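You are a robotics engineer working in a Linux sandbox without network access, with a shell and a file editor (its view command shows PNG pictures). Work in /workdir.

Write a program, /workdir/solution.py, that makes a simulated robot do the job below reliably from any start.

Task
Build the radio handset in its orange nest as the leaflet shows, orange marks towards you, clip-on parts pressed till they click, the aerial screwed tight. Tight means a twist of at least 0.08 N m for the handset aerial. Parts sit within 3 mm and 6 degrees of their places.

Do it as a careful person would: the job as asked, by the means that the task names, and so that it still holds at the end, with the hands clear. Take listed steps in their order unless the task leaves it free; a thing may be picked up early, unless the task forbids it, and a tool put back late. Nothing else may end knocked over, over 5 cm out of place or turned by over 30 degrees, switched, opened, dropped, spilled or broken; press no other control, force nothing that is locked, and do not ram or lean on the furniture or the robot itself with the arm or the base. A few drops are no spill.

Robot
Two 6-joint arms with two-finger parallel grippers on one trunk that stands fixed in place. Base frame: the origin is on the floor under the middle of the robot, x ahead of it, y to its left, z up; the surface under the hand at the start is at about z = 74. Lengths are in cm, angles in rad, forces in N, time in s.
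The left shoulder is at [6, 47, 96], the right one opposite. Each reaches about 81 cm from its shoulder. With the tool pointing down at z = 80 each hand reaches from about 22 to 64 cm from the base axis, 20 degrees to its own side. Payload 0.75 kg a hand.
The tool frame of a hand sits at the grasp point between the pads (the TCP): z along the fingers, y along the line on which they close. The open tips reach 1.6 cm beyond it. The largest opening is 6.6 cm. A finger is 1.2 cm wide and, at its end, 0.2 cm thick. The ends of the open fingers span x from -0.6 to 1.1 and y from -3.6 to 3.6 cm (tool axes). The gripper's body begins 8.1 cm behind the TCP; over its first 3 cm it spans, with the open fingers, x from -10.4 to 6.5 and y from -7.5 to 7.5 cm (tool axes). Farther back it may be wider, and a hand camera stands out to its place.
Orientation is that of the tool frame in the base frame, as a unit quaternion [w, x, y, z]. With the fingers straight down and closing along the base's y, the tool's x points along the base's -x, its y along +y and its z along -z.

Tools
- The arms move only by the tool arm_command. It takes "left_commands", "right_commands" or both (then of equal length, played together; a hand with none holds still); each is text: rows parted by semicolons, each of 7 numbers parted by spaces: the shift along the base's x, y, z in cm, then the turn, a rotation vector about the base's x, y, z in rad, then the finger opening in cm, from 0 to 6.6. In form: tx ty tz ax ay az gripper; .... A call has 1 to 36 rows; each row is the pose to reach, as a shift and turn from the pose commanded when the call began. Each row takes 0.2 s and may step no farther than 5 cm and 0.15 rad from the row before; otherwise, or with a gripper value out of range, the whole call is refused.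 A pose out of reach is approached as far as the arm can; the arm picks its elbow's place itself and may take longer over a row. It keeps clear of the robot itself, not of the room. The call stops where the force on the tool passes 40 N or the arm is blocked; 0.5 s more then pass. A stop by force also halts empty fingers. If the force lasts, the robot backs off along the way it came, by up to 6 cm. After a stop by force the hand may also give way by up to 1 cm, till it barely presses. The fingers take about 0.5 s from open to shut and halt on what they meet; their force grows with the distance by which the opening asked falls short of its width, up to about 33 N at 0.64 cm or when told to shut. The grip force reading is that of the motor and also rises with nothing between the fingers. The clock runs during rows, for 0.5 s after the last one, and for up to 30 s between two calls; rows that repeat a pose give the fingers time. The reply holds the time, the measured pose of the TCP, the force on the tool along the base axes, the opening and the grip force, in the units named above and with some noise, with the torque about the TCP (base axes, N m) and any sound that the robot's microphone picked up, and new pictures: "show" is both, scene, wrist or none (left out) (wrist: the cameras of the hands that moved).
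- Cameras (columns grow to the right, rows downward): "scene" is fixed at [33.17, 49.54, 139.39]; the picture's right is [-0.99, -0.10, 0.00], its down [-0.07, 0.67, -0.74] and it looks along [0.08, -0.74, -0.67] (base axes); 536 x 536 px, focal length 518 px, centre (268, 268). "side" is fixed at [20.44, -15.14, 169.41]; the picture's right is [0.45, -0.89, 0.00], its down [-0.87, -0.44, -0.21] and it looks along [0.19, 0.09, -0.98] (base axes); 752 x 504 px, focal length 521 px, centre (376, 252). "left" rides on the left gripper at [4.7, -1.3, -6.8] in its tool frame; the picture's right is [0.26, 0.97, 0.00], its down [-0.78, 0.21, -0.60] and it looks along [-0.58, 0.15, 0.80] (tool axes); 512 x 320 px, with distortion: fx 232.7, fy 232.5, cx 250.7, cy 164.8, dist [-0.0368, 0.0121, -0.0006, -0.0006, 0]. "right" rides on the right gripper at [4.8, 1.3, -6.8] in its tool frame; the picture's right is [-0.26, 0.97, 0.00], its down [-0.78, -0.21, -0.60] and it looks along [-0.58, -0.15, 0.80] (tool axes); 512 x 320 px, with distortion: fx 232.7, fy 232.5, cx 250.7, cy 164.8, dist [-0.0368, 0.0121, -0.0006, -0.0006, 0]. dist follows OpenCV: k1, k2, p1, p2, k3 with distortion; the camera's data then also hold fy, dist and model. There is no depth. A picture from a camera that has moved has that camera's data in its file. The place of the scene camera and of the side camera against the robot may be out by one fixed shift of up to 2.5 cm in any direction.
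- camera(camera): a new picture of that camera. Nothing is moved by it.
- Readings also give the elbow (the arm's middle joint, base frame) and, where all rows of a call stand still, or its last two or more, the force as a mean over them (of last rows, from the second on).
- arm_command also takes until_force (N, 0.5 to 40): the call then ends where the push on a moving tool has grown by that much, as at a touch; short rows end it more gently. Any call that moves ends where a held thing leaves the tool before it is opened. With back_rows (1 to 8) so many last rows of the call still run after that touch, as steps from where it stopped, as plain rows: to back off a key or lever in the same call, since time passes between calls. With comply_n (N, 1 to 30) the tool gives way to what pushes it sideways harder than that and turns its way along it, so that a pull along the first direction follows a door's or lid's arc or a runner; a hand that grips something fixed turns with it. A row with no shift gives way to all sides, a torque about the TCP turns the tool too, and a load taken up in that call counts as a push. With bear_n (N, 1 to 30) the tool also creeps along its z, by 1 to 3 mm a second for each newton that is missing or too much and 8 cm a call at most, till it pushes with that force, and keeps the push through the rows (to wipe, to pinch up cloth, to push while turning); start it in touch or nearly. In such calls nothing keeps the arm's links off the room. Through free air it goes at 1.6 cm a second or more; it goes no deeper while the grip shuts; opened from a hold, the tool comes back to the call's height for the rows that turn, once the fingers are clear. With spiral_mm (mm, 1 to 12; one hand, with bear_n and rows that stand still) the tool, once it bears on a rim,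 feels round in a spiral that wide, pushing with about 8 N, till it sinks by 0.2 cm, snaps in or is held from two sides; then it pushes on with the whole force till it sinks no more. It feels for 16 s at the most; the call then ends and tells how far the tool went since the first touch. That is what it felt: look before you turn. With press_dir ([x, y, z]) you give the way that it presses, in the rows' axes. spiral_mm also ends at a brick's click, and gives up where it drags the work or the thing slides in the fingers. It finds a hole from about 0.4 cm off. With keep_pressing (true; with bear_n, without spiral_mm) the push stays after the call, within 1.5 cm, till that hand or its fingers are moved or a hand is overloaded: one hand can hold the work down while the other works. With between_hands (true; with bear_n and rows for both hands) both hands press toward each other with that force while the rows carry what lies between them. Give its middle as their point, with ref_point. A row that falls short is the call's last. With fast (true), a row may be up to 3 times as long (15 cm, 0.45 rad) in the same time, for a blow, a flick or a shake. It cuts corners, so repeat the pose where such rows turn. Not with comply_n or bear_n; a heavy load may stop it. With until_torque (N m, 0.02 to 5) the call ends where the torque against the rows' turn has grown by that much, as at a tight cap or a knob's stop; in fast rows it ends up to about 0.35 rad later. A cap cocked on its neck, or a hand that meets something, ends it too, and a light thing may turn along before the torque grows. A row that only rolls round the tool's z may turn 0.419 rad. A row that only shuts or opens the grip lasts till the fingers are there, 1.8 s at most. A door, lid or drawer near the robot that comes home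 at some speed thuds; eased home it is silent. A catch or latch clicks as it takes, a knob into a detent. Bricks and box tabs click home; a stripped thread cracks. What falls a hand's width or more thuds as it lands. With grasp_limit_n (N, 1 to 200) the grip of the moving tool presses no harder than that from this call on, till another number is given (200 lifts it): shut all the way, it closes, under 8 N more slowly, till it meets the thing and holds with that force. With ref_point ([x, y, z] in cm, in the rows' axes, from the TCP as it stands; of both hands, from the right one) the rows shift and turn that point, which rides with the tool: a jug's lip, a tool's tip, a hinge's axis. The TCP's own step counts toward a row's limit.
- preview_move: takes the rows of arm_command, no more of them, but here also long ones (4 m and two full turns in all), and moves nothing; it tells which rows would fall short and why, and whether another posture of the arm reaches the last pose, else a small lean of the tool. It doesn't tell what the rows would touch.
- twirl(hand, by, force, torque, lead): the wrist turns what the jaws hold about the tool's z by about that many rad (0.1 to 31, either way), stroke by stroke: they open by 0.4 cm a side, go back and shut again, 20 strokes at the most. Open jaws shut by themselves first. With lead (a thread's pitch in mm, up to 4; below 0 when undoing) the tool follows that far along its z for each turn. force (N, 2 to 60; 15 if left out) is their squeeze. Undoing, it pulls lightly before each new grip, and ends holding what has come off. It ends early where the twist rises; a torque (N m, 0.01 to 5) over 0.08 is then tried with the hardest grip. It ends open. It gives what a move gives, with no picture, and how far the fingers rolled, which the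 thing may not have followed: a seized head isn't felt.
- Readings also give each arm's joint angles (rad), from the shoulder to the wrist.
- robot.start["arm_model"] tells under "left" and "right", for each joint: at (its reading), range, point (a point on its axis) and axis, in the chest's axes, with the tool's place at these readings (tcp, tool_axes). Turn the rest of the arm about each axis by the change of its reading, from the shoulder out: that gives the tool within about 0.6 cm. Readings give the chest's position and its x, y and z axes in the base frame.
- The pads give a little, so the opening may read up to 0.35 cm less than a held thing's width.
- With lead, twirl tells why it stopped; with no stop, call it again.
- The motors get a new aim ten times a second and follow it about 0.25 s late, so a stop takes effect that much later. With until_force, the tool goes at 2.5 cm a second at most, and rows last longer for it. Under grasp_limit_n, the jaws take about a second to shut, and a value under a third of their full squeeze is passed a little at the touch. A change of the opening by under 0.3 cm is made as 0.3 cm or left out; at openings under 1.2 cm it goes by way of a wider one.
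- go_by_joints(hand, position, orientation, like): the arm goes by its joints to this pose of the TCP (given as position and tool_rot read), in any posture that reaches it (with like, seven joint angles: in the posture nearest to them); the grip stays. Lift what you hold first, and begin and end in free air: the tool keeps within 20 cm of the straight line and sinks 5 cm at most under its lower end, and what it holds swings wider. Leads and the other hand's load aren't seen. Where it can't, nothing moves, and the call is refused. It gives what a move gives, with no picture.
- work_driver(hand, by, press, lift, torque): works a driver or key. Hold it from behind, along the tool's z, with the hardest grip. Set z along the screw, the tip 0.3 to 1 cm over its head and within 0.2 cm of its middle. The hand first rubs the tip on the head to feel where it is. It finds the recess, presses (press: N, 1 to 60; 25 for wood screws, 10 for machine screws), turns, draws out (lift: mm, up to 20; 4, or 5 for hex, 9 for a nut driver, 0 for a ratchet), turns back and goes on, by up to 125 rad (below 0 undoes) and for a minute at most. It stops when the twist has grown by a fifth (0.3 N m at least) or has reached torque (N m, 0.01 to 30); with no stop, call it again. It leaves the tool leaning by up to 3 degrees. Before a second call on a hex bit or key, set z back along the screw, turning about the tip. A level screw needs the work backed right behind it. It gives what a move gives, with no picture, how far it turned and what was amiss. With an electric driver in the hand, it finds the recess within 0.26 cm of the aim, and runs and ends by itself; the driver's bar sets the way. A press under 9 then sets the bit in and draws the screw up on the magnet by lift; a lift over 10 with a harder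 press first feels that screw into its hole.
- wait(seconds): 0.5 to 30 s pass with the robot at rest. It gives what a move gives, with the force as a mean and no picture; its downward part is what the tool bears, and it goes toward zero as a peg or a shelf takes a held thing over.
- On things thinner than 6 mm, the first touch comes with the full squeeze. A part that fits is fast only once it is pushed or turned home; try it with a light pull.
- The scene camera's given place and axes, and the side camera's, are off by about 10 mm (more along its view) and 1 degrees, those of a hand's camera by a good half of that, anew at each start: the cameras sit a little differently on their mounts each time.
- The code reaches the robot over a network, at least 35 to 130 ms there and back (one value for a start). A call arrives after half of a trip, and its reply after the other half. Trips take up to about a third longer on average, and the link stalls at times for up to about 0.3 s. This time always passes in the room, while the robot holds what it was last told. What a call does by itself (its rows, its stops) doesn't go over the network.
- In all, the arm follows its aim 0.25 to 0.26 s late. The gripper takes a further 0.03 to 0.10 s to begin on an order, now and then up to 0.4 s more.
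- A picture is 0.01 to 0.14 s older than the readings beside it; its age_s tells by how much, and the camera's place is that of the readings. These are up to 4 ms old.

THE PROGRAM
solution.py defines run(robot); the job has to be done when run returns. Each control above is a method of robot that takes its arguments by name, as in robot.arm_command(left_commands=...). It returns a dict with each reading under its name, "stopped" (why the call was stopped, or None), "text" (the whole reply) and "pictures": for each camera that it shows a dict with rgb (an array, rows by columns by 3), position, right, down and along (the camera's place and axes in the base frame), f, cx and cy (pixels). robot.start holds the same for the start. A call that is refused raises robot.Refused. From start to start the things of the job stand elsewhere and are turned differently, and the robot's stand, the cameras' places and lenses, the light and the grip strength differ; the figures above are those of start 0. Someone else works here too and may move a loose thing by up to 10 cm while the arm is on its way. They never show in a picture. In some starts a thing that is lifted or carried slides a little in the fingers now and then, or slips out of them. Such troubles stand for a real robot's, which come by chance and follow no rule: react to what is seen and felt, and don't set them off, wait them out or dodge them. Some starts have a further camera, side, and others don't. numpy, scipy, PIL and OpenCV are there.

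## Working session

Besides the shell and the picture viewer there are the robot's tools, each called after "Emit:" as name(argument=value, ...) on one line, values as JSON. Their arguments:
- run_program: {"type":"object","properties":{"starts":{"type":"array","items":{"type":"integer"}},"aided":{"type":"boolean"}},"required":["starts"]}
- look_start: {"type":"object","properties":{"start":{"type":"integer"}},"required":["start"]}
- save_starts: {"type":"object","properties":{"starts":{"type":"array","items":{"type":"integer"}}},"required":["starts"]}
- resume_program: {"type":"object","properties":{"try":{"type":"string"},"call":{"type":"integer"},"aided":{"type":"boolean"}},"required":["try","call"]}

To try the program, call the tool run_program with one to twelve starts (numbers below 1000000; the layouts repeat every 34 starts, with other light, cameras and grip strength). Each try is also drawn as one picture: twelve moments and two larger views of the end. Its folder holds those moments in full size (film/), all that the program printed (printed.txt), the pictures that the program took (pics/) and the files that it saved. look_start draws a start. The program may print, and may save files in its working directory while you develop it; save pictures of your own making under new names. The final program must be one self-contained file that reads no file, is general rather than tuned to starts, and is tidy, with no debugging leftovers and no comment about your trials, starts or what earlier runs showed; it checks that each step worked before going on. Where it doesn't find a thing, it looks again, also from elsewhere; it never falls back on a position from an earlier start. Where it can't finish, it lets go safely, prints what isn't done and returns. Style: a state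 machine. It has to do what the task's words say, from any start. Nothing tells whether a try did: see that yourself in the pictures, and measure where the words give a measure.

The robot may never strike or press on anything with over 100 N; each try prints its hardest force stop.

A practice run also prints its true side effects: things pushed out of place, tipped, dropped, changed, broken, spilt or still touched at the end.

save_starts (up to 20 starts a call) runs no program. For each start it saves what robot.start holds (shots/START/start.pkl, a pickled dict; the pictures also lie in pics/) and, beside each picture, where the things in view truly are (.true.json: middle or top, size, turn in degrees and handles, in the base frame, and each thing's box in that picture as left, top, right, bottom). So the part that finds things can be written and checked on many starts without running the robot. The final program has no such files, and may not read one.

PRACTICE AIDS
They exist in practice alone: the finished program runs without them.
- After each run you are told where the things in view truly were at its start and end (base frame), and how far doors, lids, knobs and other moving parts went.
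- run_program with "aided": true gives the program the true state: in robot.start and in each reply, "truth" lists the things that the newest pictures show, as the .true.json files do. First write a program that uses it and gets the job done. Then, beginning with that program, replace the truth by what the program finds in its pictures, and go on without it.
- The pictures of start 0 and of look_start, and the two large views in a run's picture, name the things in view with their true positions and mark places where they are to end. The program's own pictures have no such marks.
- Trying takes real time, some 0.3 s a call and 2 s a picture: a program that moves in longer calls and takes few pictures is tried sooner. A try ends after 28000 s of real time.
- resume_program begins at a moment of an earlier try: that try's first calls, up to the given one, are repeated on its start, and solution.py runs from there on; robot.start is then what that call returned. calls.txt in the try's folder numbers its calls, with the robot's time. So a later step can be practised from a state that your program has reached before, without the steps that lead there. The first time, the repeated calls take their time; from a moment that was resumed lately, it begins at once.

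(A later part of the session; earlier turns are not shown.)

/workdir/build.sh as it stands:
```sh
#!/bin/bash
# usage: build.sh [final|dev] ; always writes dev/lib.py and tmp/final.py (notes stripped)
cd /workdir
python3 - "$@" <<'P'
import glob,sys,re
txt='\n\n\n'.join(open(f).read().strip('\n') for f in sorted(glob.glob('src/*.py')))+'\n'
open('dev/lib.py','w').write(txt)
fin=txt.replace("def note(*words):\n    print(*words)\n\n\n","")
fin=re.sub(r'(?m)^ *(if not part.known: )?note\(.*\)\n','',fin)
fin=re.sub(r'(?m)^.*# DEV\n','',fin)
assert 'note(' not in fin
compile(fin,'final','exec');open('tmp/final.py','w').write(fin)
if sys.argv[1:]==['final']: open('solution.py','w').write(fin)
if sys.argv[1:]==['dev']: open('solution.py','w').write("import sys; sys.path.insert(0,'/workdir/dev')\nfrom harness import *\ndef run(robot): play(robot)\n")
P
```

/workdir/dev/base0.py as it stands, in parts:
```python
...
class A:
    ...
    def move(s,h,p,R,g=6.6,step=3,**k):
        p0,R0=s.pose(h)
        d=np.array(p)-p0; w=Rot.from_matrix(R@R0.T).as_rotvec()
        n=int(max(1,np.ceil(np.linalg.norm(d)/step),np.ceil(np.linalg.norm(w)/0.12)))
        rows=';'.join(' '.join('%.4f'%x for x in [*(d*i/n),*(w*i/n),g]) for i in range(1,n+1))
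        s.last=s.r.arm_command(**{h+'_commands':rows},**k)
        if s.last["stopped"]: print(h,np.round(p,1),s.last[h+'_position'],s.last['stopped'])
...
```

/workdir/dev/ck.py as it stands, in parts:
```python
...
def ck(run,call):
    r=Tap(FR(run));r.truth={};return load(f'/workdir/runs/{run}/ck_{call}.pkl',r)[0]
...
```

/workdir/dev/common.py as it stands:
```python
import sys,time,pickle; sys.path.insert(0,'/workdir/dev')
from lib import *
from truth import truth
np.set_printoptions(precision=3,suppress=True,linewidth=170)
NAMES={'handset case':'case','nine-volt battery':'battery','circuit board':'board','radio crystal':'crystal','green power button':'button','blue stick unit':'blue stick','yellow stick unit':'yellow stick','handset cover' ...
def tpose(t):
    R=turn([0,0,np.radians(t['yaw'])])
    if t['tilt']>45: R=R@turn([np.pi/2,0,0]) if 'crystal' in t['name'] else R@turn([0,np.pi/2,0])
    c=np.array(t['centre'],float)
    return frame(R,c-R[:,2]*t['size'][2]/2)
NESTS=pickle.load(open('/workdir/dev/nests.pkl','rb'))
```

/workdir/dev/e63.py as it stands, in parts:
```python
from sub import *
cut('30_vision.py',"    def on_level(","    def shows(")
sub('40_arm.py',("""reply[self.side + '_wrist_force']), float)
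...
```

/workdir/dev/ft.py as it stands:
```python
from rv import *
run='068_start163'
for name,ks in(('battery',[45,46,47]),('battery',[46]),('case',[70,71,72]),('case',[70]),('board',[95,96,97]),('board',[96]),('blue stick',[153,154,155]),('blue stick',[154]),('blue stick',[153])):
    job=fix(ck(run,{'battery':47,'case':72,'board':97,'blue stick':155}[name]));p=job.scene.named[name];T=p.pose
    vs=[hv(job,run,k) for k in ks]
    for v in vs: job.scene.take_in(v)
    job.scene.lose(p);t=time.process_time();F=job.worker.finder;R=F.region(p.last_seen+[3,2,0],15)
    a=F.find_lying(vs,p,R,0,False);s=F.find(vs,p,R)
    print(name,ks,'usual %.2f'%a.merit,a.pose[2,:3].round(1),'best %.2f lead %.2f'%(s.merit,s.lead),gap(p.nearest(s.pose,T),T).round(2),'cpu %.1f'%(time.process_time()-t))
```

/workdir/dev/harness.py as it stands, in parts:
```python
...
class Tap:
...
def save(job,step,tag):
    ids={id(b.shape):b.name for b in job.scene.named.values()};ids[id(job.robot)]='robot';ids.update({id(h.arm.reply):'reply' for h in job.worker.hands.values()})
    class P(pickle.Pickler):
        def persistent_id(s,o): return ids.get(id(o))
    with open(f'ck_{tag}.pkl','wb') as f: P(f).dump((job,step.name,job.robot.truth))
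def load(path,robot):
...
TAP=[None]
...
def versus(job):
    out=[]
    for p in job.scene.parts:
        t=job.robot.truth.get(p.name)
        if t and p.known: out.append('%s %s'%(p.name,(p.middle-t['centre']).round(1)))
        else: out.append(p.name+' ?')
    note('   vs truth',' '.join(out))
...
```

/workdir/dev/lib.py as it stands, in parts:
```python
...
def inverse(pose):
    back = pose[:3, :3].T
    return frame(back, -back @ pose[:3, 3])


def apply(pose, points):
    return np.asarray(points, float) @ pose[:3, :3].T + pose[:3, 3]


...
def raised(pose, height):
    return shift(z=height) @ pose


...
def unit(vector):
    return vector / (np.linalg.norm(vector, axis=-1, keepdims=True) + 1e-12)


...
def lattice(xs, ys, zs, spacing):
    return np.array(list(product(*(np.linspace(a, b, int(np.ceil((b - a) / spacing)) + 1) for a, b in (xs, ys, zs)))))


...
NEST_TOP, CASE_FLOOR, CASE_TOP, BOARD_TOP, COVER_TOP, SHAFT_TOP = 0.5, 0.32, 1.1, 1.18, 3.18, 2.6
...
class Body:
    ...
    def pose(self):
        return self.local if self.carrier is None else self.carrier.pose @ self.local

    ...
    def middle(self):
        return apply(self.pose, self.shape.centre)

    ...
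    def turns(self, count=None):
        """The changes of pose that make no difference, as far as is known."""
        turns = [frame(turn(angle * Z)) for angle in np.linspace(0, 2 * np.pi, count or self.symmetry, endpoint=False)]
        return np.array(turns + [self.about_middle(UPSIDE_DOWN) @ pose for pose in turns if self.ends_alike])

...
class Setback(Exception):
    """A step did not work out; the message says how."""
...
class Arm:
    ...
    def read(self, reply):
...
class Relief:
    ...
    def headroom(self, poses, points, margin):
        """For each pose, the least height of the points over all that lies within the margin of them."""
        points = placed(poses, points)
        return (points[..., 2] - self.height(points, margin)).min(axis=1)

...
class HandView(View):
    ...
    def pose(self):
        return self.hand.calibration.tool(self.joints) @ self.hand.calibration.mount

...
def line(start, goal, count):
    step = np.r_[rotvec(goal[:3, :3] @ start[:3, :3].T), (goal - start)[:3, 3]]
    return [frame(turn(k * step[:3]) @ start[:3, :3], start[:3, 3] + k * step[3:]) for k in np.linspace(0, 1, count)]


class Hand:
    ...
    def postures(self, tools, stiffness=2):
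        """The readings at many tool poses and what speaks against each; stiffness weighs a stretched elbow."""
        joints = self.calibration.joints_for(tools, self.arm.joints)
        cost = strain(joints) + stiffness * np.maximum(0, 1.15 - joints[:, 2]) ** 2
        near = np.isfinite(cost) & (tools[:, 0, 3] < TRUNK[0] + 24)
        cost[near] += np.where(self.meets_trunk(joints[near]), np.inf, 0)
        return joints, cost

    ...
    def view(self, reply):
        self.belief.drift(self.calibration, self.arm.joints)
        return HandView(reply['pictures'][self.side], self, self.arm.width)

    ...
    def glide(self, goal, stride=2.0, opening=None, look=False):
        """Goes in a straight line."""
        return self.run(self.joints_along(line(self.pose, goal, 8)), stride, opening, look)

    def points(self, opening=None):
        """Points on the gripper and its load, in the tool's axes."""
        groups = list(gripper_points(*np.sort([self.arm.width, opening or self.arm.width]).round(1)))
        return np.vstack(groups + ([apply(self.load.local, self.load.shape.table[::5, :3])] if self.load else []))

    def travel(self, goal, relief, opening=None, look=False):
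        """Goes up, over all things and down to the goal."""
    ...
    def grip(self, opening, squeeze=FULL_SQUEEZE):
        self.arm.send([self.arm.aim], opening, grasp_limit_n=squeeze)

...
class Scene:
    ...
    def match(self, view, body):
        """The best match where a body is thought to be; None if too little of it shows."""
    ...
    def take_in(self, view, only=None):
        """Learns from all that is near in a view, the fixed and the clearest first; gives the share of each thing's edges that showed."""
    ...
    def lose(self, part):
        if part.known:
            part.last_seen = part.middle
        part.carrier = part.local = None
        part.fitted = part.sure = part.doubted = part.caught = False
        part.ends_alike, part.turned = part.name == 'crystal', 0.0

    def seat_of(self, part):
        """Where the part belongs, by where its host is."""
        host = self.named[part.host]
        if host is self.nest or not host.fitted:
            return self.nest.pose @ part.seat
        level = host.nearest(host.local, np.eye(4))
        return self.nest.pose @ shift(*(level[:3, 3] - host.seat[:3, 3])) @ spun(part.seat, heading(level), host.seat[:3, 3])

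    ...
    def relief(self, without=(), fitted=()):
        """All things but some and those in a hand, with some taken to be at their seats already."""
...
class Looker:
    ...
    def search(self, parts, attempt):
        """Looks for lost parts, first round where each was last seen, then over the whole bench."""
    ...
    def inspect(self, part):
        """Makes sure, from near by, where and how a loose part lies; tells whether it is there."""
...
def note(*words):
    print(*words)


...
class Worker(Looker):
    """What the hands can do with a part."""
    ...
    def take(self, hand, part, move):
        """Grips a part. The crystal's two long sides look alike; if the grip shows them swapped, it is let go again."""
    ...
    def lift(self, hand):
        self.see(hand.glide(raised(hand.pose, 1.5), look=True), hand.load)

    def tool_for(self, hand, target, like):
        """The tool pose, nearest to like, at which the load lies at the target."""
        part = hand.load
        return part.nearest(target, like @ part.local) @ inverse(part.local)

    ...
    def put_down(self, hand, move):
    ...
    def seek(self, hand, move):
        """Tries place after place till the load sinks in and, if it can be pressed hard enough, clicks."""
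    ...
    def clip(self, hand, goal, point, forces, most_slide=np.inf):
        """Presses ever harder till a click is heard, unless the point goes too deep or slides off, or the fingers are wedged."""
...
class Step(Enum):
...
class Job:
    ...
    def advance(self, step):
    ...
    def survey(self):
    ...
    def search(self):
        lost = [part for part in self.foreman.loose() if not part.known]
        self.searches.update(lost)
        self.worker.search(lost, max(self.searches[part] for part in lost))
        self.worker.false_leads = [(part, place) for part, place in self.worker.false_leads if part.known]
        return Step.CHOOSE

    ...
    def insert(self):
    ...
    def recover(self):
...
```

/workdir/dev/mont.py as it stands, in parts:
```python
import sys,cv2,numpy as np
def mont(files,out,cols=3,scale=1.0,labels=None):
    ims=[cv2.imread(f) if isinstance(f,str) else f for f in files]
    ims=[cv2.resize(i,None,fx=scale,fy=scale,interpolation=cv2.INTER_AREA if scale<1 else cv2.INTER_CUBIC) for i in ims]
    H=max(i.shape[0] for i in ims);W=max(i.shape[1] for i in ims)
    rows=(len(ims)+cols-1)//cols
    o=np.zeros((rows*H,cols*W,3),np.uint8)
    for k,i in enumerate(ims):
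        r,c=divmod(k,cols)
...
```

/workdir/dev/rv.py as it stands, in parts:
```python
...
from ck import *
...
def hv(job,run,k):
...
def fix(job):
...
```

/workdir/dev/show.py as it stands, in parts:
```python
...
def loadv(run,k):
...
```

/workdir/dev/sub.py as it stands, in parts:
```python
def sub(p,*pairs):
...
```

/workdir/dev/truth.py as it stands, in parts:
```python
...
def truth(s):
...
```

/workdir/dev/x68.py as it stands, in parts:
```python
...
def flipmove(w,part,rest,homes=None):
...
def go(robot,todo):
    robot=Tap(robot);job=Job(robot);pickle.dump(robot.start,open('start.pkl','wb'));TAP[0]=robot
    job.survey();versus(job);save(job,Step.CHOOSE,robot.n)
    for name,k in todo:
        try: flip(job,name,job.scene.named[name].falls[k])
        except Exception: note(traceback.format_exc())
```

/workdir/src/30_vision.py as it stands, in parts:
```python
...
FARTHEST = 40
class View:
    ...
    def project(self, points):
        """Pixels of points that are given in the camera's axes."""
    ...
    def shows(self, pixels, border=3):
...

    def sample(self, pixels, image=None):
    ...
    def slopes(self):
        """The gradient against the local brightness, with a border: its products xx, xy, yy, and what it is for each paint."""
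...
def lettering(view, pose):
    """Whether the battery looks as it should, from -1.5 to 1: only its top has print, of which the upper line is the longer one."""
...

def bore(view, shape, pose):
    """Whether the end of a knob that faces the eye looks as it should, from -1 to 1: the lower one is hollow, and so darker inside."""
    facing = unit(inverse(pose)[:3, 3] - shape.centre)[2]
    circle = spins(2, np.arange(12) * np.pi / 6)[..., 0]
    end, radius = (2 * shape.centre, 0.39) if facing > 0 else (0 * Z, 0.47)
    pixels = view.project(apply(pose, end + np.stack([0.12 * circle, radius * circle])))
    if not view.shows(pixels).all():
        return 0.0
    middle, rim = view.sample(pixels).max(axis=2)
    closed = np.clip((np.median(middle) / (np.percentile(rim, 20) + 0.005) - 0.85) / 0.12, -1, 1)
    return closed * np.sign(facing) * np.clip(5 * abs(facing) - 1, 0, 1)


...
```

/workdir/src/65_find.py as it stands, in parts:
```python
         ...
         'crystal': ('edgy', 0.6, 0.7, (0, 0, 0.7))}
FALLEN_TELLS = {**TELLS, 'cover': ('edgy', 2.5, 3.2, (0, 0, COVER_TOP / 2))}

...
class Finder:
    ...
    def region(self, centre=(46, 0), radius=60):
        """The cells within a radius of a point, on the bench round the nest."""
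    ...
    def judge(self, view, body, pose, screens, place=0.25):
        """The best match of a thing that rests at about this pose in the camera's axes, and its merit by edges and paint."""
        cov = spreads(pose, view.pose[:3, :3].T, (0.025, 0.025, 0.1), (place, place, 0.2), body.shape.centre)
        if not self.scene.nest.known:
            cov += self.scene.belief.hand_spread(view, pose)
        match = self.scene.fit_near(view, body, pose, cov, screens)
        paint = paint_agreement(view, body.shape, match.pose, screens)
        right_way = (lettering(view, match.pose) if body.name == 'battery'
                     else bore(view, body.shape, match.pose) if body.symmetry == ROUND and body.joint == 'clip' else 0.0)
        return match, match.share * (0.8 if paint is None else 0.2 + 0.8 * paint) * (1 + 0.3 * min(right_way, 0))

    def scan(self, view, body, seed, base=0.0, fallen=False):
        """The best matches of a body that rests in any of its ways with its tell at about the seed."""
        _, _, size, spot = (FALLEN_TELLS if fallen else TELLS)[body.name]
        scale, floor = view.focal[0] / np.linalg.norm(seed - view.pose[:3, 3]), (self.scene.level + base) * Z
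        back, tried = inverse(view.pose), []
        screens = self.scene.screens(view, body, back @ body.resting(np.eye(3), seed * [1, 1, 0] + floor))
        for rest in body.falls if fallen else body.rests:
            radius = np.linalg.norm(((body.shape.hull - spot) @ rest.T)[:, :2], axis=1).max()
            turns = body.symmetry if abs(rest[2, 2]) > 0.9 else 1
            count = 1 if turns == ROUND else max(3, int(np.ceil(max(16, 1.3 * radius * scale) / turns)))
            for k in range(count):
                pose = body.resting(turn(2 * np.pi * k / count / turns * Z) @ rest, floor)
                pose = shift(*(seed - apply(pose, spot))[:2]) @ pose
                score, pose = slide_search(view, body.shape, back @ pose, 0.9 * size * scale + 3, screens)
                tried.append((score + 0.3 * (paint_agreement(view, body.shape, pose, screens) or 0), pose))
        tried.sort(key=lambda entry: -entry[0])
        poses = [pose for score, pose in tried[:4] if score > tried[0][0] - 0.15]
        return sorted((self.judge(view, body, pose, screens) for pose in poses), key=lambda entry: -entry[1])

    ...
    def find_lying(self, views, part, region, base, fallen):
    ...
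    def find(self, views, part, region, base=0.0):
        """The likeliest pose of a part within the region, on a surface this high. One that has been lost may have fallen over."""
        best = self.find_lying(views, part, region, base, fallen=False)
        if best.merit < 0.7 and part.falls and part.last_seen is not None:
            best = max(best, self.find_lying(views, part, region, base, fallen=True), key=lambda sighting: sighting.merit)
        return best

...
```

```bash
cd /workdir/dev && export OPENBLAS_NUM_THREADS=1 && python3 - <<'E'
from sub import *
sub('65_find.py',
("'cover': ('edgy', 2.5, 3.2, (0, 0, COVER_TOP / 2))}","'cover': ('edgy', 2.5, 2.5, (4.8, 0, COVER_TOP / 2))}"),
("        for rest in body.falls if fallen else body.rests:\n","        for rest in [rest for rest in body.falls if np.ptp(body.shape.hull @ rest[2]) < 10] if fallen else body.rests:\n"))
E
cd .. && ./build.sh && cd dev && ls -d ../runs/06* && cat > ft3.py <<'E'
from rv import *
import os
for run in sys.argv[1:]:
    c=sorted(int(f.split('_')[-1][:-4]) for f in glob.glob(f'/workdir/runs/{run}/ck_*.pkl'))[1]
    job=fix(ck(run,c));ks=[k for k in range(c+1) if os.path.exists(f'/workdir/runs/{run}/v{k:03d}.pkl')];vs=[hv(job,run,k) for k in ks];F=job.worker.finder
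    for v in vs: job.scene.take_in(v)
    for name in('case','battery','board','cover','blue stick'):
        p=job.scene.named[name]
        if not p.known: continue
        st=p.carrier,p.local;T=p.pose;job.scene.lose(p);t=time.process_time()
        near=F.region(p.last_seen,3+np.ptp(p.shape.hull,axis=0).max()/2)
        a=F.find_lying(vs,p,near,0,False);b=F.find_lying(vs,p,near,0,True)
        p.carrier,p.local=st
        s=F.find_lying(vs,p,F.region()&~F.region(p.last_seen,13),0,True)
        print(run,name,'true %.2f, fallen there %.2f, fallen elsewhere %.2f'%(a.merit,b.merit,s.merit),s.pose[:3,3].round(),'cpu %.0f'%(time.process_time()-t),flush=True)
E
(timeout 400 python3 ft3.py 068_start163 > ../tmp/o1.txt 2>&1 &) ; timeout 400 python3 ft3.py 061_start133 > ../tmp/o2.txt 2>&1; sleep 5; cat ../tmp/o1.txt ../tmp/o2.txt | grep -v '^   '
```

```text
../runs/060_start120
../runs/061_start133
../runs/061_start134
../runs/061_start135
../runs/061_start139
../runs/061_start146
../runs/061_start159
../runs/062_start146
../runs/063_start146
../runs/064_start146
../runs/065_start146
../runs/066_start1000
../runs/066_start1001
../runs/066_start1002
../runs/066_start1003
../runs/066_start1004
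../runs/066_start1005
../runs/067_start1006
../runs/067_start1007
../runs/067_start1008
../runs/067_start1009
../runs/067_start1010
../runs/067_start1011
../runs/068_start163
068_start163 case true 0.00, fallen there 0.43, fallen elsewhere 0.38 [60.  4. 76.] cpu 53
068_start163 battery true 0.49, fallen there 0.75, fallen elsewhere 0.68 [36.  5. 77.] cpu 22
068_start163 board true 0.62, fallen there 0.24, fallen elsewhere 0.00 [0. 0. 0.] cpu 20
061_start133 case true 0.65, fallen there 0.72, fallen elsewhere 0.00 [0. 0. 0.] cpu 10
061_start133 battery true 0.78, fallen there 0.48, fallen elsewhere 0.34 [ 70. -19.  76.] cpu 23
061_start133 board true 0.57, fallen there 0.34, fallen elsewhere 0.00 [0. 0. 0.] cpu 14
061_start133 cover true 0.82, fallen there 0.27, fallen elsewhere 0.34 [ 72. -24.  78.] cpu 95
061_start133 blue stick true 0.65, fallen there 0.40, fallen elsewhere 0.00 [0. 0. 0.] cpu 13
```

```bash
cd /workdir/dev && export OPENBLAS_NUM_THREADS=1 && cat ../runs/067_start1006/printed.txt | head -40; cat > ink2.py <<'E'
from show import *
import random,os
random.seed(1)
fs=[f for f in glob.glob('/workdir/runs/0[3-6]*/v*.pkl')]
fs=[f for f in fs if int(os.path.basename(f)[1:-4])<32 or '068_' in f]
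random.shuffle(fs);fs=[f for f in fs if '068_' in f]+[f for f in fs if '068_' not in f][:900]
out=[]
for f in fs:
    d=pickle.load(open(f,'rb'))
    if d['merits'].get('case',0)<.55 or d['held']: continue
    P=d['post']['case'];up=unit(inverse(P)[:3,3]-[0,0,.5])[2]
    if abs(up)<.3: continue
    run=f.split('/')[-2];k=int(os.path.basename(f)[1:-4])
    try: d,v=loadv(run,k)
    except Exception as e: continue
    z=1.2 if up>0 else .0
    px=v.project(apply(P,lattice((-6.2,6.2),(-2.1,2.1),(z,z),.2)));px=px[v.shows(px,6)]
    if len(px)<400: continue
    xx,_,yy=v.slopes[0];g=np.sqrt(v.sample(px+FARTHEST,xx+yy))
    out.append((run,k,up,np.linalg.norm(P[:3,3]),*np.percentile(g,[75,85,92])))
o=np.array([x[2:] for x in out])
print(len(o))
for nm,m in(('up',o[:,0]>0),('down',o[:,0]<0)):
    print(nm,m.sum(),np.percentile(o[m,2:],[0,1,5,50,95,100],axis=0).round(3).T)
for x in sorted([x for x in out if x[2]>0],key=lambda x:x[5])[:6]: print(x[0],x[1],np.round(x[2:],3))
for x in sorted([x for x in out if x[2]<0],key=lambda x:-x[5])[:8]: print(x[0],x[1],np.round(x[2:],3))
E
time python3 ink2.py
```

```text
The case is fitted.
The battery is fitted.
The board is fitted.
The crystal is fitted.
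The button is fitted.
The blue stick is fitted.
The yellow stick is fitted.
Setback in INSERT: the left arm was stopped: stopped in row 10 (left hand): the held thing left the tool; the commanded pose is now the measured one
Setback in INSERT: the cover is held up well short of its seat
The cover is not where it was thought to be.
Not fitted: cover, aerial, lens, blue cap, yellow cap.
97
up 91 [[0.022 0.024 0.032 0.045 0.059 0.135]
 [0.037 0.045 0.048 0.064 0.094 0.183]
 [0.065 0.066 0.071 0.093 0.136 0.244]]
down 6 [[0.005 0.005 0.005 0.008 0.009 0.01 ]
 [0.005 0.005 0.006 0.012 0.017 0.017]
 [0.006 0.006 0.007 0.02  0.032 0.032]]
049_start107 23 [ 0.937 14.554  0.024  0.037  0.066]
058_start126 22 [ 0.898 13.14   0.022  0.046  0.071]
058_start123 25 [ 0.929 21.278  0.031  0.047  0.081]
061_start146 22 [ 0.946 20.929  0.036  0.048  0.065]
068_start163 48 [ 0.945 20.939  0.036  0.048  0.079]
032_start0 22 [ 0.943 20.855  0.032  0.048  0.068]
068_start163 111 [-0.361 42.378  0.008  0.017  0.031]
068_start163 70 [-0.944 19.516  0.008  0.015  0.024]
068_start163 69 [-0.556 12.209  0.01   0.012  0.017]
068_start163 71 [-0.945 19.682  0.007  0.011  0.032]
068_start163 60 [-0.602 12.039  0.007  0.008  0.01 ]
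068_start163 72 [-0.75  19.659  0.005  0.005  0.006]
real	0m14.305s
user	0m11.292s
sys	0m1.898s
```

```bash
cd /workdir/dev && export OPENBLAS_NUM_THREADS=1 && python3 - <<'E'
from sub import *
sub('30_vision.py',('def bore(view, shape, pose):','''def bareness(view, pose):
    """Whether the case's underside, where it faces the eye, is as bare as it should be, from -1.5 to 1."""
    pixels = view.project(apply(pose, lattice((-6.2, 6.2), (-2.1, 2.1), (0, 0), 0.2)))
    pixels = pixels[view.shows(pixels, 6)]
    if unit(inverse(pose)[:3, 3])[2] > -0.3 or len(pixels) < 200:
        return 0.0
    xx, _, yy = view.slopes[0]
    return np.clip((0.016 - np.percentile(view.sample(pixels + FARTHEST, xx + yy), 75) ** 0.5) / 0.005, -1.5, 1)


def bore(view, shape, pose):'''))
sub('65_find.py',("        right_way = (lettering(view, match.pose) if body.name == 'battery'\n","        right_way = (lettering(view, match.pose) if body.name == 'battery' else bareness(view, match.pose) if body.name == 'case'\n"),
("if best.merit < 0.7 and part.falls","if best.merit < 0.6 and part.falls"))
E
cd .. && ./build.sh && cd dev && (timeout 400 python3 ft.py > ../tmp/o1.txt 2>&1 &) ; sed -i "s/for name in('case','battery','board','cover','blue stick'):/for name in('case','battery','blue stick','yellow stick'):/" ft3.py; timeout 200 python3 ft3.py 061_start133 061_start134 > ../tmp/o2.txt 2>&1; sleep 5; cat ../tmp/o1.txt ../tmp/o2.txt | grep -v '^   '
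```

```text
battery [45, 46, 47] usual 0.49 [ 0. -0.  1.] best 0.80 lead 0.10 [-0.03 -0.    0.   -0.1  -0.08 -0.15] cpu 13.9
battery [46] usual 0.46 [0. 0. 1.] best 0.78 lead 0.10 [-0.03 -0.    0.   -0.01 -0.01 -0.03] cpu 5.0
case [70, 71, 72] usual 0.00 [0. 0. 1.] best 0.66 lead 0.20 [-0.06  0.    0.    0.06 -0.2   0.02] cpu 35.2
case [70] usual 0.00 [0. 0. 1.] best 0.45 lead 0.00 [-0.   -0.    0.   -2.99 -0.   -0.01] cpu 10.3
board [95, 96, 97] usual 0.00 [0. 0. 1.] best 0.66 lead 0.28 [-0.    0.01  0.    0.1  -0.15  0.01] cpu 21.4
board [96] usual 0.00 [0. 0. 1.] best 0.67 lead 0.38 [-0.    0.01  0.    0.09 -0.05  0.1 ] cpu 9.9
blue stick [153, 154, 155] usual 0.24 [ 0.  1. -0.] best 0.73 lead 0.54 [-0.   -0.   -0.    0.19  0.09 -0.03] cpu 12.1
blue stick [154] usual 0.00 [0. 0. 1.] best 0.91 lead 0.70 [-0.   -0.    0.    0.06  0.01 -0.05] cpu 3.8
blue stick [153] usual 0.36 [-0.  1. -0.] best 0.71 lead 0.47 [ 0.    0.02  0.    0.05 -0.01  0.  ] cpu 5.4
061_start133 case true 0.65, fallen there 0.40, fallen elsewhere 0.00 [0. 0. 0.] cpu 14
061_start133 battery true 0.78, fallen there 0.48, fallen elsewhere 0.34 [ 70. -19.  76.] cpu 28
061_start133 blue stick true 0.65, fallen there 0.40, fallen elsewhere 0.00 [0. 0. 0.] cpu 12
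061_start133 yellow stick true 0.53, fallen there 0.35, fallen elsewhere 0.00 [0. 0. 0.] cpu 12
061_start134 case true 0.65, fallen there 0.37, fallen elsewhere 0.17 [ 71. -15.  76.] cpu 51
```

```bash
cd /workdir/dev && cat ../src/55_motion.py | sed -n 1,201p; cat sm.py
```

```text
# ---------------------------------------------------------------- moving a hand


class HandView(View):
    """A picture from a hand's camera."""

    def __init__(self, picture, hand, width):
        super().__init__(picture)
        self.hand, self.joints, self.width = hand, hand.arm.joints, width
        block_fingers(self, hand.calibration.mount, self.width)

    @property
    def pose(self):
        return self.hand.calibration.tool(self.joints) @ self.hand.calibration.mount

    def sees(self, body):
        """The body's pose in the camera's axes, as far as it is known."""
        return inverse(self.pose) @ body.pose


def line(start, goal, count):
    step = np.r_[rotvec(goal[:3, :3] @ start[:3, :3].T), (goal - start)[:3, 3]]
    return [frame(turn(k * step[:3]) @ start[:3, :3], start[:3, 3] + k * step[3:]) for k in np.linspace(0, 1, count)]


class Hand:
    """An arm with its gripper and camera, moved in true poses."""

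    FAST, SLOW, TURN = 4.2, 0.5, 0.135

    def __init__(self, robot, side, belief):
        self.robot, self.side, self.belief = robot, side, belief
        self.arm = Arm(robot, side)
        view = View(robot.start['pictures'][side])
        mount, _ = find_mount(view, inverse(self.arm.linkage.tool(self.arm.joints)) @ view.told, self.arm.width)
        self.calibration = Calibration(self.arm.linkage, mount)
        belief.reset(self.calibration, np.diag(Calibration.SPREADS ** 2))
        self.load, self.held_width, self.load_shares = None, 0.0, []
        self.parking = frame(turn(-0.6 * SIDES[side] * Z) @ DOWN, (30, 43 * SIDES[side], 101))

    @property
    def pose(self):
        return self.calibration.tool(self.arm.joints)

    def joints_for(self, tool):
        return np.clip(self.calibration.joints_for(tool), LOWEST - 0.05, HIGHEST + 0.05)

    def postures(self, tools, stiffness=2):
        """The readings at many tool poses and what speaks against each; stiffness weighs a stretched elbow."""
        joints = self.calibration.joints_for(tools, self.arm.joints)
        cost = strain(joints) + stiffness * np.maximum(0, 1.15 - joints[:, 2]) ** 2
        near = np.isfinite(cost) & (tools[:, 0, 3] < TRUNK[0] + 24)
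        cost[near] += np.where(self.meets_trunk(joints[near]), np.inf, 0)
        return joints, cost

    def meets_trunk(self, joints):
        """Whether the gripper comes too near the trunk, there or at its standoff."""
        balls = placed(self.arm.linkage.tool(joints), np.vstack([BALLS[:, :3], BALLS[:, :3] - STANDOFF * Z]))
        return (np.linalg.norm(np.maximum(0, balls[..., ::2] - TRUNK), axis=-1) < np.tile(BALLS[:, 3], 2) + 1.3).any(axis=1)

    def joints_along(self, tools):
        path = np.unwrap([self.calibration.joints_for(tool) for tool in tools], axis=0)
        return np.clip(path, LOWEST - 0.05, HIGHEST + 0.05)

    def run(self, path, stride, opening=None, look=False):
        """Goes along a dense path of joint angles, easing in and out, at most stride a row."""
        tools = [self.arm.linkage.tool(joints) for joints in path]
        steps = np.array([gap(a, b) for a, b in zip(tools, tools[1:])]).reshape(-1, 2, 3)
        lengths = np.maximum((np.linalg.norm(steps, axis=2) / [self.TURN, stride]).max(axis=1),
                             np.abs(np.diff(path, axis=0)).max(axis=1) / 0.16)
        marks = np.r_[0, np.cumsum(lengths)]
        speeds, ramp = np.ones(1), 1.5 + stride / 2
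        while speeds.sum() < marks[-1] or speeds.max() * ramp > len(speeds) + 1:
            counts = np.arange(1, len(speeds) + 2)
            speeds = np.minimum(1, np.minimum(counts, counts[::-1]) / ramp)
        places = np.cumsum(speeds) * marks[-1] / speeds.sum()
        rows = np.array([np.interp(places, marks, angles) for angles in np.transpose(path)]).T
        if look:
            self.arm.follow([*rows, rows[-1]], opening, show='wrist')
        else:
            self.arm.follow(rows, opening)
        if self.load and not self.holding:
            raise Setback(f'the {self.load.name} has left the fingers')
        return self.view(self.arm.reply) if look else None

    @property
    def holding(self):
        return self.load is not None and self.arm.width > max(0.5 * self.held_width, self.held_width - 0.9)

    @property
    def wedged(self):
        """Whether the fingers have been forced apart, as by a wall that has got between one of them and the load."""
        return self.load is not None and self.arm.width > self.held_width + 0.035

    def may_have_slid(self, amount):
        pads = apply(inverse(self.load.local), [PAD_X, 0, 1])
        self.belief.loosen(self.load, amount ** 2 * spreads(self.load.local, np.eye(3), (0.015, 0.035, 0.015), (0.15, 0.03, 0.12), pads))

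    def view(self, reply):
        self.belief.drift(self.calibration, self.arm.joints)
        return HandView(reply['pictures'][self.side], self, self.arm.width)

    def swing(self, joints, look=False):
        """Goes straight by the joints; for free air only."""
        self.arm.bias /= 2
        return self.run(np.linspace(self.arm.joints, joints, 20), self.FAST, look=look)

    def glide(self, goal, stride=2.0, opening=None, look=False):
        """Goes in a straight line."""
        return self.run(self.joints_along(line(self.pose, goal, 8)), stride, opening, look)

    def points(self, opening=None):
        """Points on the gripper and its load, in the tool's axes."""
        groups = list(gripper_points(*np.sort([self.arm.width, opening or self.arm.width]).round(1)))
        return np.vstack(groups + ([apply(self.load.local, self.load.shape.table[::5, :3])] if self.load else []))

    def travel(self, goal, relief, opening=None, look=False):
        """Goes up, over all things and down to the goal."""
        start, points = self.pose, self.points(opening)
        for rise in (0, 1.5, 3, 5, 7, 9, 12, 15):
            top = max(start[2, 3], goal[2, 3]) + rise
            up, down = (self.joints_along(line(pose, raised(pose, top - pose[2, 3]), 6)) for pose in (start, goal))
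            over = np.linspace(up[-1], down[-1], 30)
            tools = np.array([self.calibration.tool(joints) for joints in over])
            if relief.headroom(tools, points, 1.5).min() > 1.5 and not self.meets_trunk(over[1:-1]).any():
                break
        self.arm.bias /= 2
        return self.run(np.vstack([up, over, down[::-1]]), self.FAST, opening, look)

    def miss(self, goal, point=(PAD_X, 0, TIP)):
        """How far a point of the tool is from where the goal wants it."""
        return apply(self.pose, point) - apply(goal, point)

    def learn(self, goal):
        """Makes up, from now on, for some of what the arm has missed a goal in free air by."""
        self.arm.bias = self.arm.bias + 0.4 * (self.arm.joints - self.joints_for(goal))

    def settle(self, goal, tolerance, point=(PAD_X, 0, TIP), tries=5):
        for _ in range(tries):
            miss = self.miss(goal, point)
            if np.linalg.norm(miss * [1, 1, 0.5]) < tolerance:
                break
            self.arm.follow([self.joints_for(goal)])
            self.learn(goal)

    def land(self, goal, height):
        """Comes straight down on the goal from this height over it."""
        above = raised(goal, height)
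        lift = raised(self.pose, above[2, 3] - self.pose[2, 3])
        way = [lift] * 2 if lift[2, 3] > self.pose[2, 3] + 0.3 else []
        way += [above] * 2 + [raised(goal, height * share) for share in (0.6, 0.3, 0.1, 0)]
        self.arm.follow(self.joints_along(way))

    def press(self, point, force, sideways=0 * X):
        """Pushes a point of the tool down, and perhaps sideways, with about these forces."""
        arm, joints = self.arm, self.arm.joints
        point = apply(arm.linkage.tool(joints), point)
        lean = np.clip(np.linalg.pinv(arm.linkage.jacobian(joints, point))[:, 3:] @ sideways / 0.03, -1, 1)
        aim = arm.aim_for(joints, lean) + arm.give(joints, sideways - force * Z, point)
        arm.send([arm.aim + (aim - arm.aim) * share for share in (0.5, 1, 1)])

    def orbit(self, pose, axis, start, end, force=0 * Z):
        """The aims that take the tool round an upright axis, from one turn of the pose to another, pushing with a force."""
        angles = np.linspace(start, end, int(abs(end - start) / 0.13) + 2)
        path = self.joints_along([spun(pose, angle, axis) for angle in angles])
        return [self.arm.aim_for(joints, 0.6 * np.clip((joints - before) / 0.002, -1, 1)) + self.arm.give(joints, force)
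                for before, joints in zip(path, path[1:])]

    def touching(self, place, relief):
        """How best to set the shut fingers on a place: the cost, the tool's pose, and the point of it that touches."""
        tools = np.array([frame(turn(yaw * Z) @ turn(tilt * Y) @ DOWN) for yaw in np.radians(np.arange(0, 360, 15))
                          for tilt in np.radians(np.arange(-40, 41, 8))])
        tips = np.outer(-0.45 * np.sign(tools[:, 2, 0]), X) + [PAD_X, 0, TIP]
        tools[:, :3, 3] = place - np.einsum('nij,nj->ni', tools[:, :3, :3], tips)
        joints, cost = self.postures(tools, 6)
        cost += 3 * tools[:, 2, 0] ** 2 + 0.3 * np.abs(joints - self.arm.joints).max(axis=1) + relief.crowding(tools, 0, 0, 1.3)
        return cost.min(), tools[cost.argmin()], tips[cost.argmin()]

    def blank(self, width):
        """A view that only tells what the fingers hide when they are so far apart."""
        return HandView(self.robot.start['pictures'][self.side], self, width)

    def grip(self, opening, squeeze=FULL_SQUEEZE):
        self.arm.send([self.arm.aim], opening, grasp_limit_n=squeeze)

    def aimed(self, eyes, targets, azimuths):
        """The tool poses from which the camera sees the targets just beyond the fingertips, with these azimuths upwards."""
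        along = unit(np.subtract(targets, eyes))
        right = unit(np.cross(along, spins(2, azimuths)[..., 0]))
        return frame(np.stack([right, np.cross(along, right), along], -1) @ turn(-0.2 * X), eyes) @ inverse(self.calibration.mount)

    def viewpoints(self, targets, distance, relief):
        """Tool poses that can be taken to see one of the targets from this far, and what speaks against each."""
        compass = np.arange(8) * np.pi / 4
        ways = [Z] + [unit(Z + lean * turn(bearing * Z) @ X) for lean in (0.35, 0.85) for bearing in compass]
        targets, ways, azimuths = map(np.array, zip(*product(targets, ways, compass)))
        tools = self.aimed(targets + distance * ways, targets, azimuths)
        joints, costs = self.postures(tools, 1)
        keep = (costs < 4) & (tools[:, 2, 2] < -0.5)
        keep[keep] = relief.headroom(tools[keep], np.vstack(gripper_points(WIDEST, WIDEST))[::2], 2.0) > 2.0
        return tools[keep], costs[keep] + 0.25 * np.abs(joints[keep] - self.arm.joints).max(axis=1)
# sm.py RUN... : one short line per part
import sys,re,glob
for a in sys.argv[1:]:
  for d in sorted(glob.glob(f'/workdir/runs/{a}*')):
    t=open(d+'/notes.txt').read();S={};order=[];cur=None;flags=[]
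    for l in t.split('\n'):
        m=re.match(r'== (\w+) (.*?) ?call (\d+) t (\d+) cpu (\d+)',l)
        if m:
            st,cur,c,T,cpu=m.groups();s=S.setdefault(cur,dict(p=0,k=0,x=''))
            if st=='PICK': s['p']+=1
            if st in('TURN_OVER','PRESS','SEARCH'): s['x']+=st[0]
        elif l.startswith('   peck'): s['k']+=1
        elif l.startswith('   stroke'): s['s']=l.split()[2]
        elif l.startswith('   truth'):
            v=[float(x) for x in re.findall(r'-?[\d.]+',l)]
            if cur=='case': o=v
            exp={'case':(0,0,75.4),'battery':(0,0,75.8),'board':(0,0,76.6),'crystal':(1.1,0,77.7),'button':(-1.3,-1.1,78.3),'blue stick':(0,4.2,78.6),'yellow stick':(0,-4.2,78.6),'cover':(0,0,77.8),'aerial':(1.5,0,83.5),'lens':(-1.4,1.3,79.7),'blue cap':(0,4.2,80.3),'yellow cap':(0,-4.2,80.3)}[cur]
            try: e=[v[0]-o[0]-exp[0],v[1]-o[1]-exp[1],v[2]-exp[2]]
            except NameError: e=[0,0,v[2]-exp[2]]
            if max(map(abs,e[:2]))>.21 or abs(e[2])>.11 or v[4]>2 or cur in('case','battery','board','cover') and abs(v[3]+90)>3: s['x']+=' !!%s yaw %g tilt %g'%([round(x,1) for x in e],v[3],v[4])
        elif l.startswith('>>') and 'fitted.' not in l or 'STOP' in l and 'torque grew' not in l or 'Traceback' in l or 'REFUSED' in l: flags.append('c%s %s'%(c,re.sub(r'\s+',' ',l).replace('>> ','').replace('Setback in ','')[:75]))
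    print(d.split('/')[-1],'t',T,'cpu',cpu,' '.join('%s:%d/%d%s%s'%(''.join(x[:2] for x in n.split()),s['p'],s['k'],s['x'],'@'+s['s'] if 's' in s else '') for n,s in S.items() if n))
    for f in flags[:12]: print('    ',f)
```

```bash
cd /workdir/dev && cat > x69.py <<'E'
from x68 import *
import fcntl
def flip(job,name,rest):
    w=job.worker;part=job.scene.named[name];job.part=part
    for k in range(6):
        if part.known and (part.pose@part.turns())[:,2,:3].dot(rest[2]).max()>.97: break
        note('== FLIP',name,'call',job.robot.n,'t',round(job.robot.t),'cpu',round(time.process_time()))
        try:
            if not part.known: w.search([part],1)
            if not part.known: continue
            if (part.doubted or not part.sure) and not w.inspect(part): job.scene.lose(part);continue
            ch=flipmove(w,part,rest);job.move=m=ch[0]
            note('   plan',[(m.side,round(float(m.cost),1),round(float(np.degrees(np.arcsin(m.drop[2,0])))),m.target[2,:3].round(1)) for m in ch])
            if not np.isfinite(m.cost): return
            h=job.hand=w.use(m.side)
            if not w.take(h,part,m): continue
            w.lift(h);w.put_down(h,m);part.sure=True
            t=job.robot.truth[name];note('   flipped',t['centre'],t['yaw'],t['tilt'],part.middle.round(1))
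        except Setback as e:
            note('>> ',e);job.recover()
def index():
    with open('/workdir/tmp/counter','a+') as f:
        fcntl.flock(f,fcntl.LOCK_EX);f.seek(0);n=len(f.read());f.write('x');return n
def droppy(job,names,rng):
    w=job.worker;old=Worker.line_up
    def line_up(self,hand,move):
        part=hand.load
        if part.name in names:
            names.remove(part.name);rel=self.scene.relief()
            goal=self.tool_for(hand,self.scene.seat_of(part),move.drop);L=line(hand.pose,goal,21);u=rng.integers(3,17);h=rng.uniform(3,8)
            a,b=(raised(p,h-rel.headroom(p[None],hand.points(),1.0)[0]) for p in(L[u],L[u+4]));b[2,3]=a[2,3]=max(a[2,3],b[2,3])
            if np.isfinite(hand.postures(np.array([a,b]))[1]).all():
                hand.travel(a,rel);note('>> DROP',part.name,part.middle.round(1))
                try: hand.glide(b,3.0,min(6.6,hand.arm.width+1.5))
                finally: hand.grip(0.0)
                raise Setback('dropped for a test')
        return old(self,hand,move)
    Worker.line_up=line_up
def go(robot,plans):
    k=index();flips,drops=plans[k%len(plans)];note('   scenario',k,flips,drops)
    robot=Tap(robot);job=Job(robot);pickle.dump(robot.start,open('start.pkl','wb'));TAP[0]=robot
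    note('== SURVEY  call 0 t 0 cpu 0');job.survey();versus(job)
    for name,j in flips:
        try: flip(job,name,job.scene.named[name].falls[j])
        except Exception: note(traceback.format_exc())
    for name,j in flips: job.scene.lose(job.scene.named[name])
    droppy(job,list(drops),np.random.default_rng(k));step=Step.CHOOSE
    while step is not Step.DONE:
        if step.name!='CHOOSE': note('==',step.name,job.part.name if job.part else '','call',robot.n,'t',round(robot.t),'cpu',round(time.process_time()))
        if step.name not in('PLAN','VERIFY'): save(job,step,robot.n)
        if job.scene.named['cover'].fitted and not any(d in drops for d in('aerial','lens')) or time.time()-T0>3000: break
        before=step
        try: step=job.advance(step)
        except Exception: note(traceback.format_exc());builtins.print('CRASH',traceback.format_exc()[-200:]);return
        if before.name=='VERIFY' and (t:=robot.truth.get(job.part.name)): note('   truth',t['centre'],t['yaw'],t['tilt'])
T0=time.time()
E
cd .. && rm -f tmp/counter && cat > solution.py <<'E'
import sys; sys.path.insert(0,'/workdir/dev')
from x69 import *
def run(robot): go(robot,[([('cover',0),('battery',0)],[]),([('cover',1),('case',0)],[]),([('board',0),('yellow stick',0),('cover',0)],[]),
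 ([],['case','battery','blue stick','cover']),([],['board','yellow stick','button','cover','aerial'])])
E
OPENBLAS_NUM_THREADS=1 python3 -c "import solution" && cp -r src tmp/src_069
```

```text
(no output)
```

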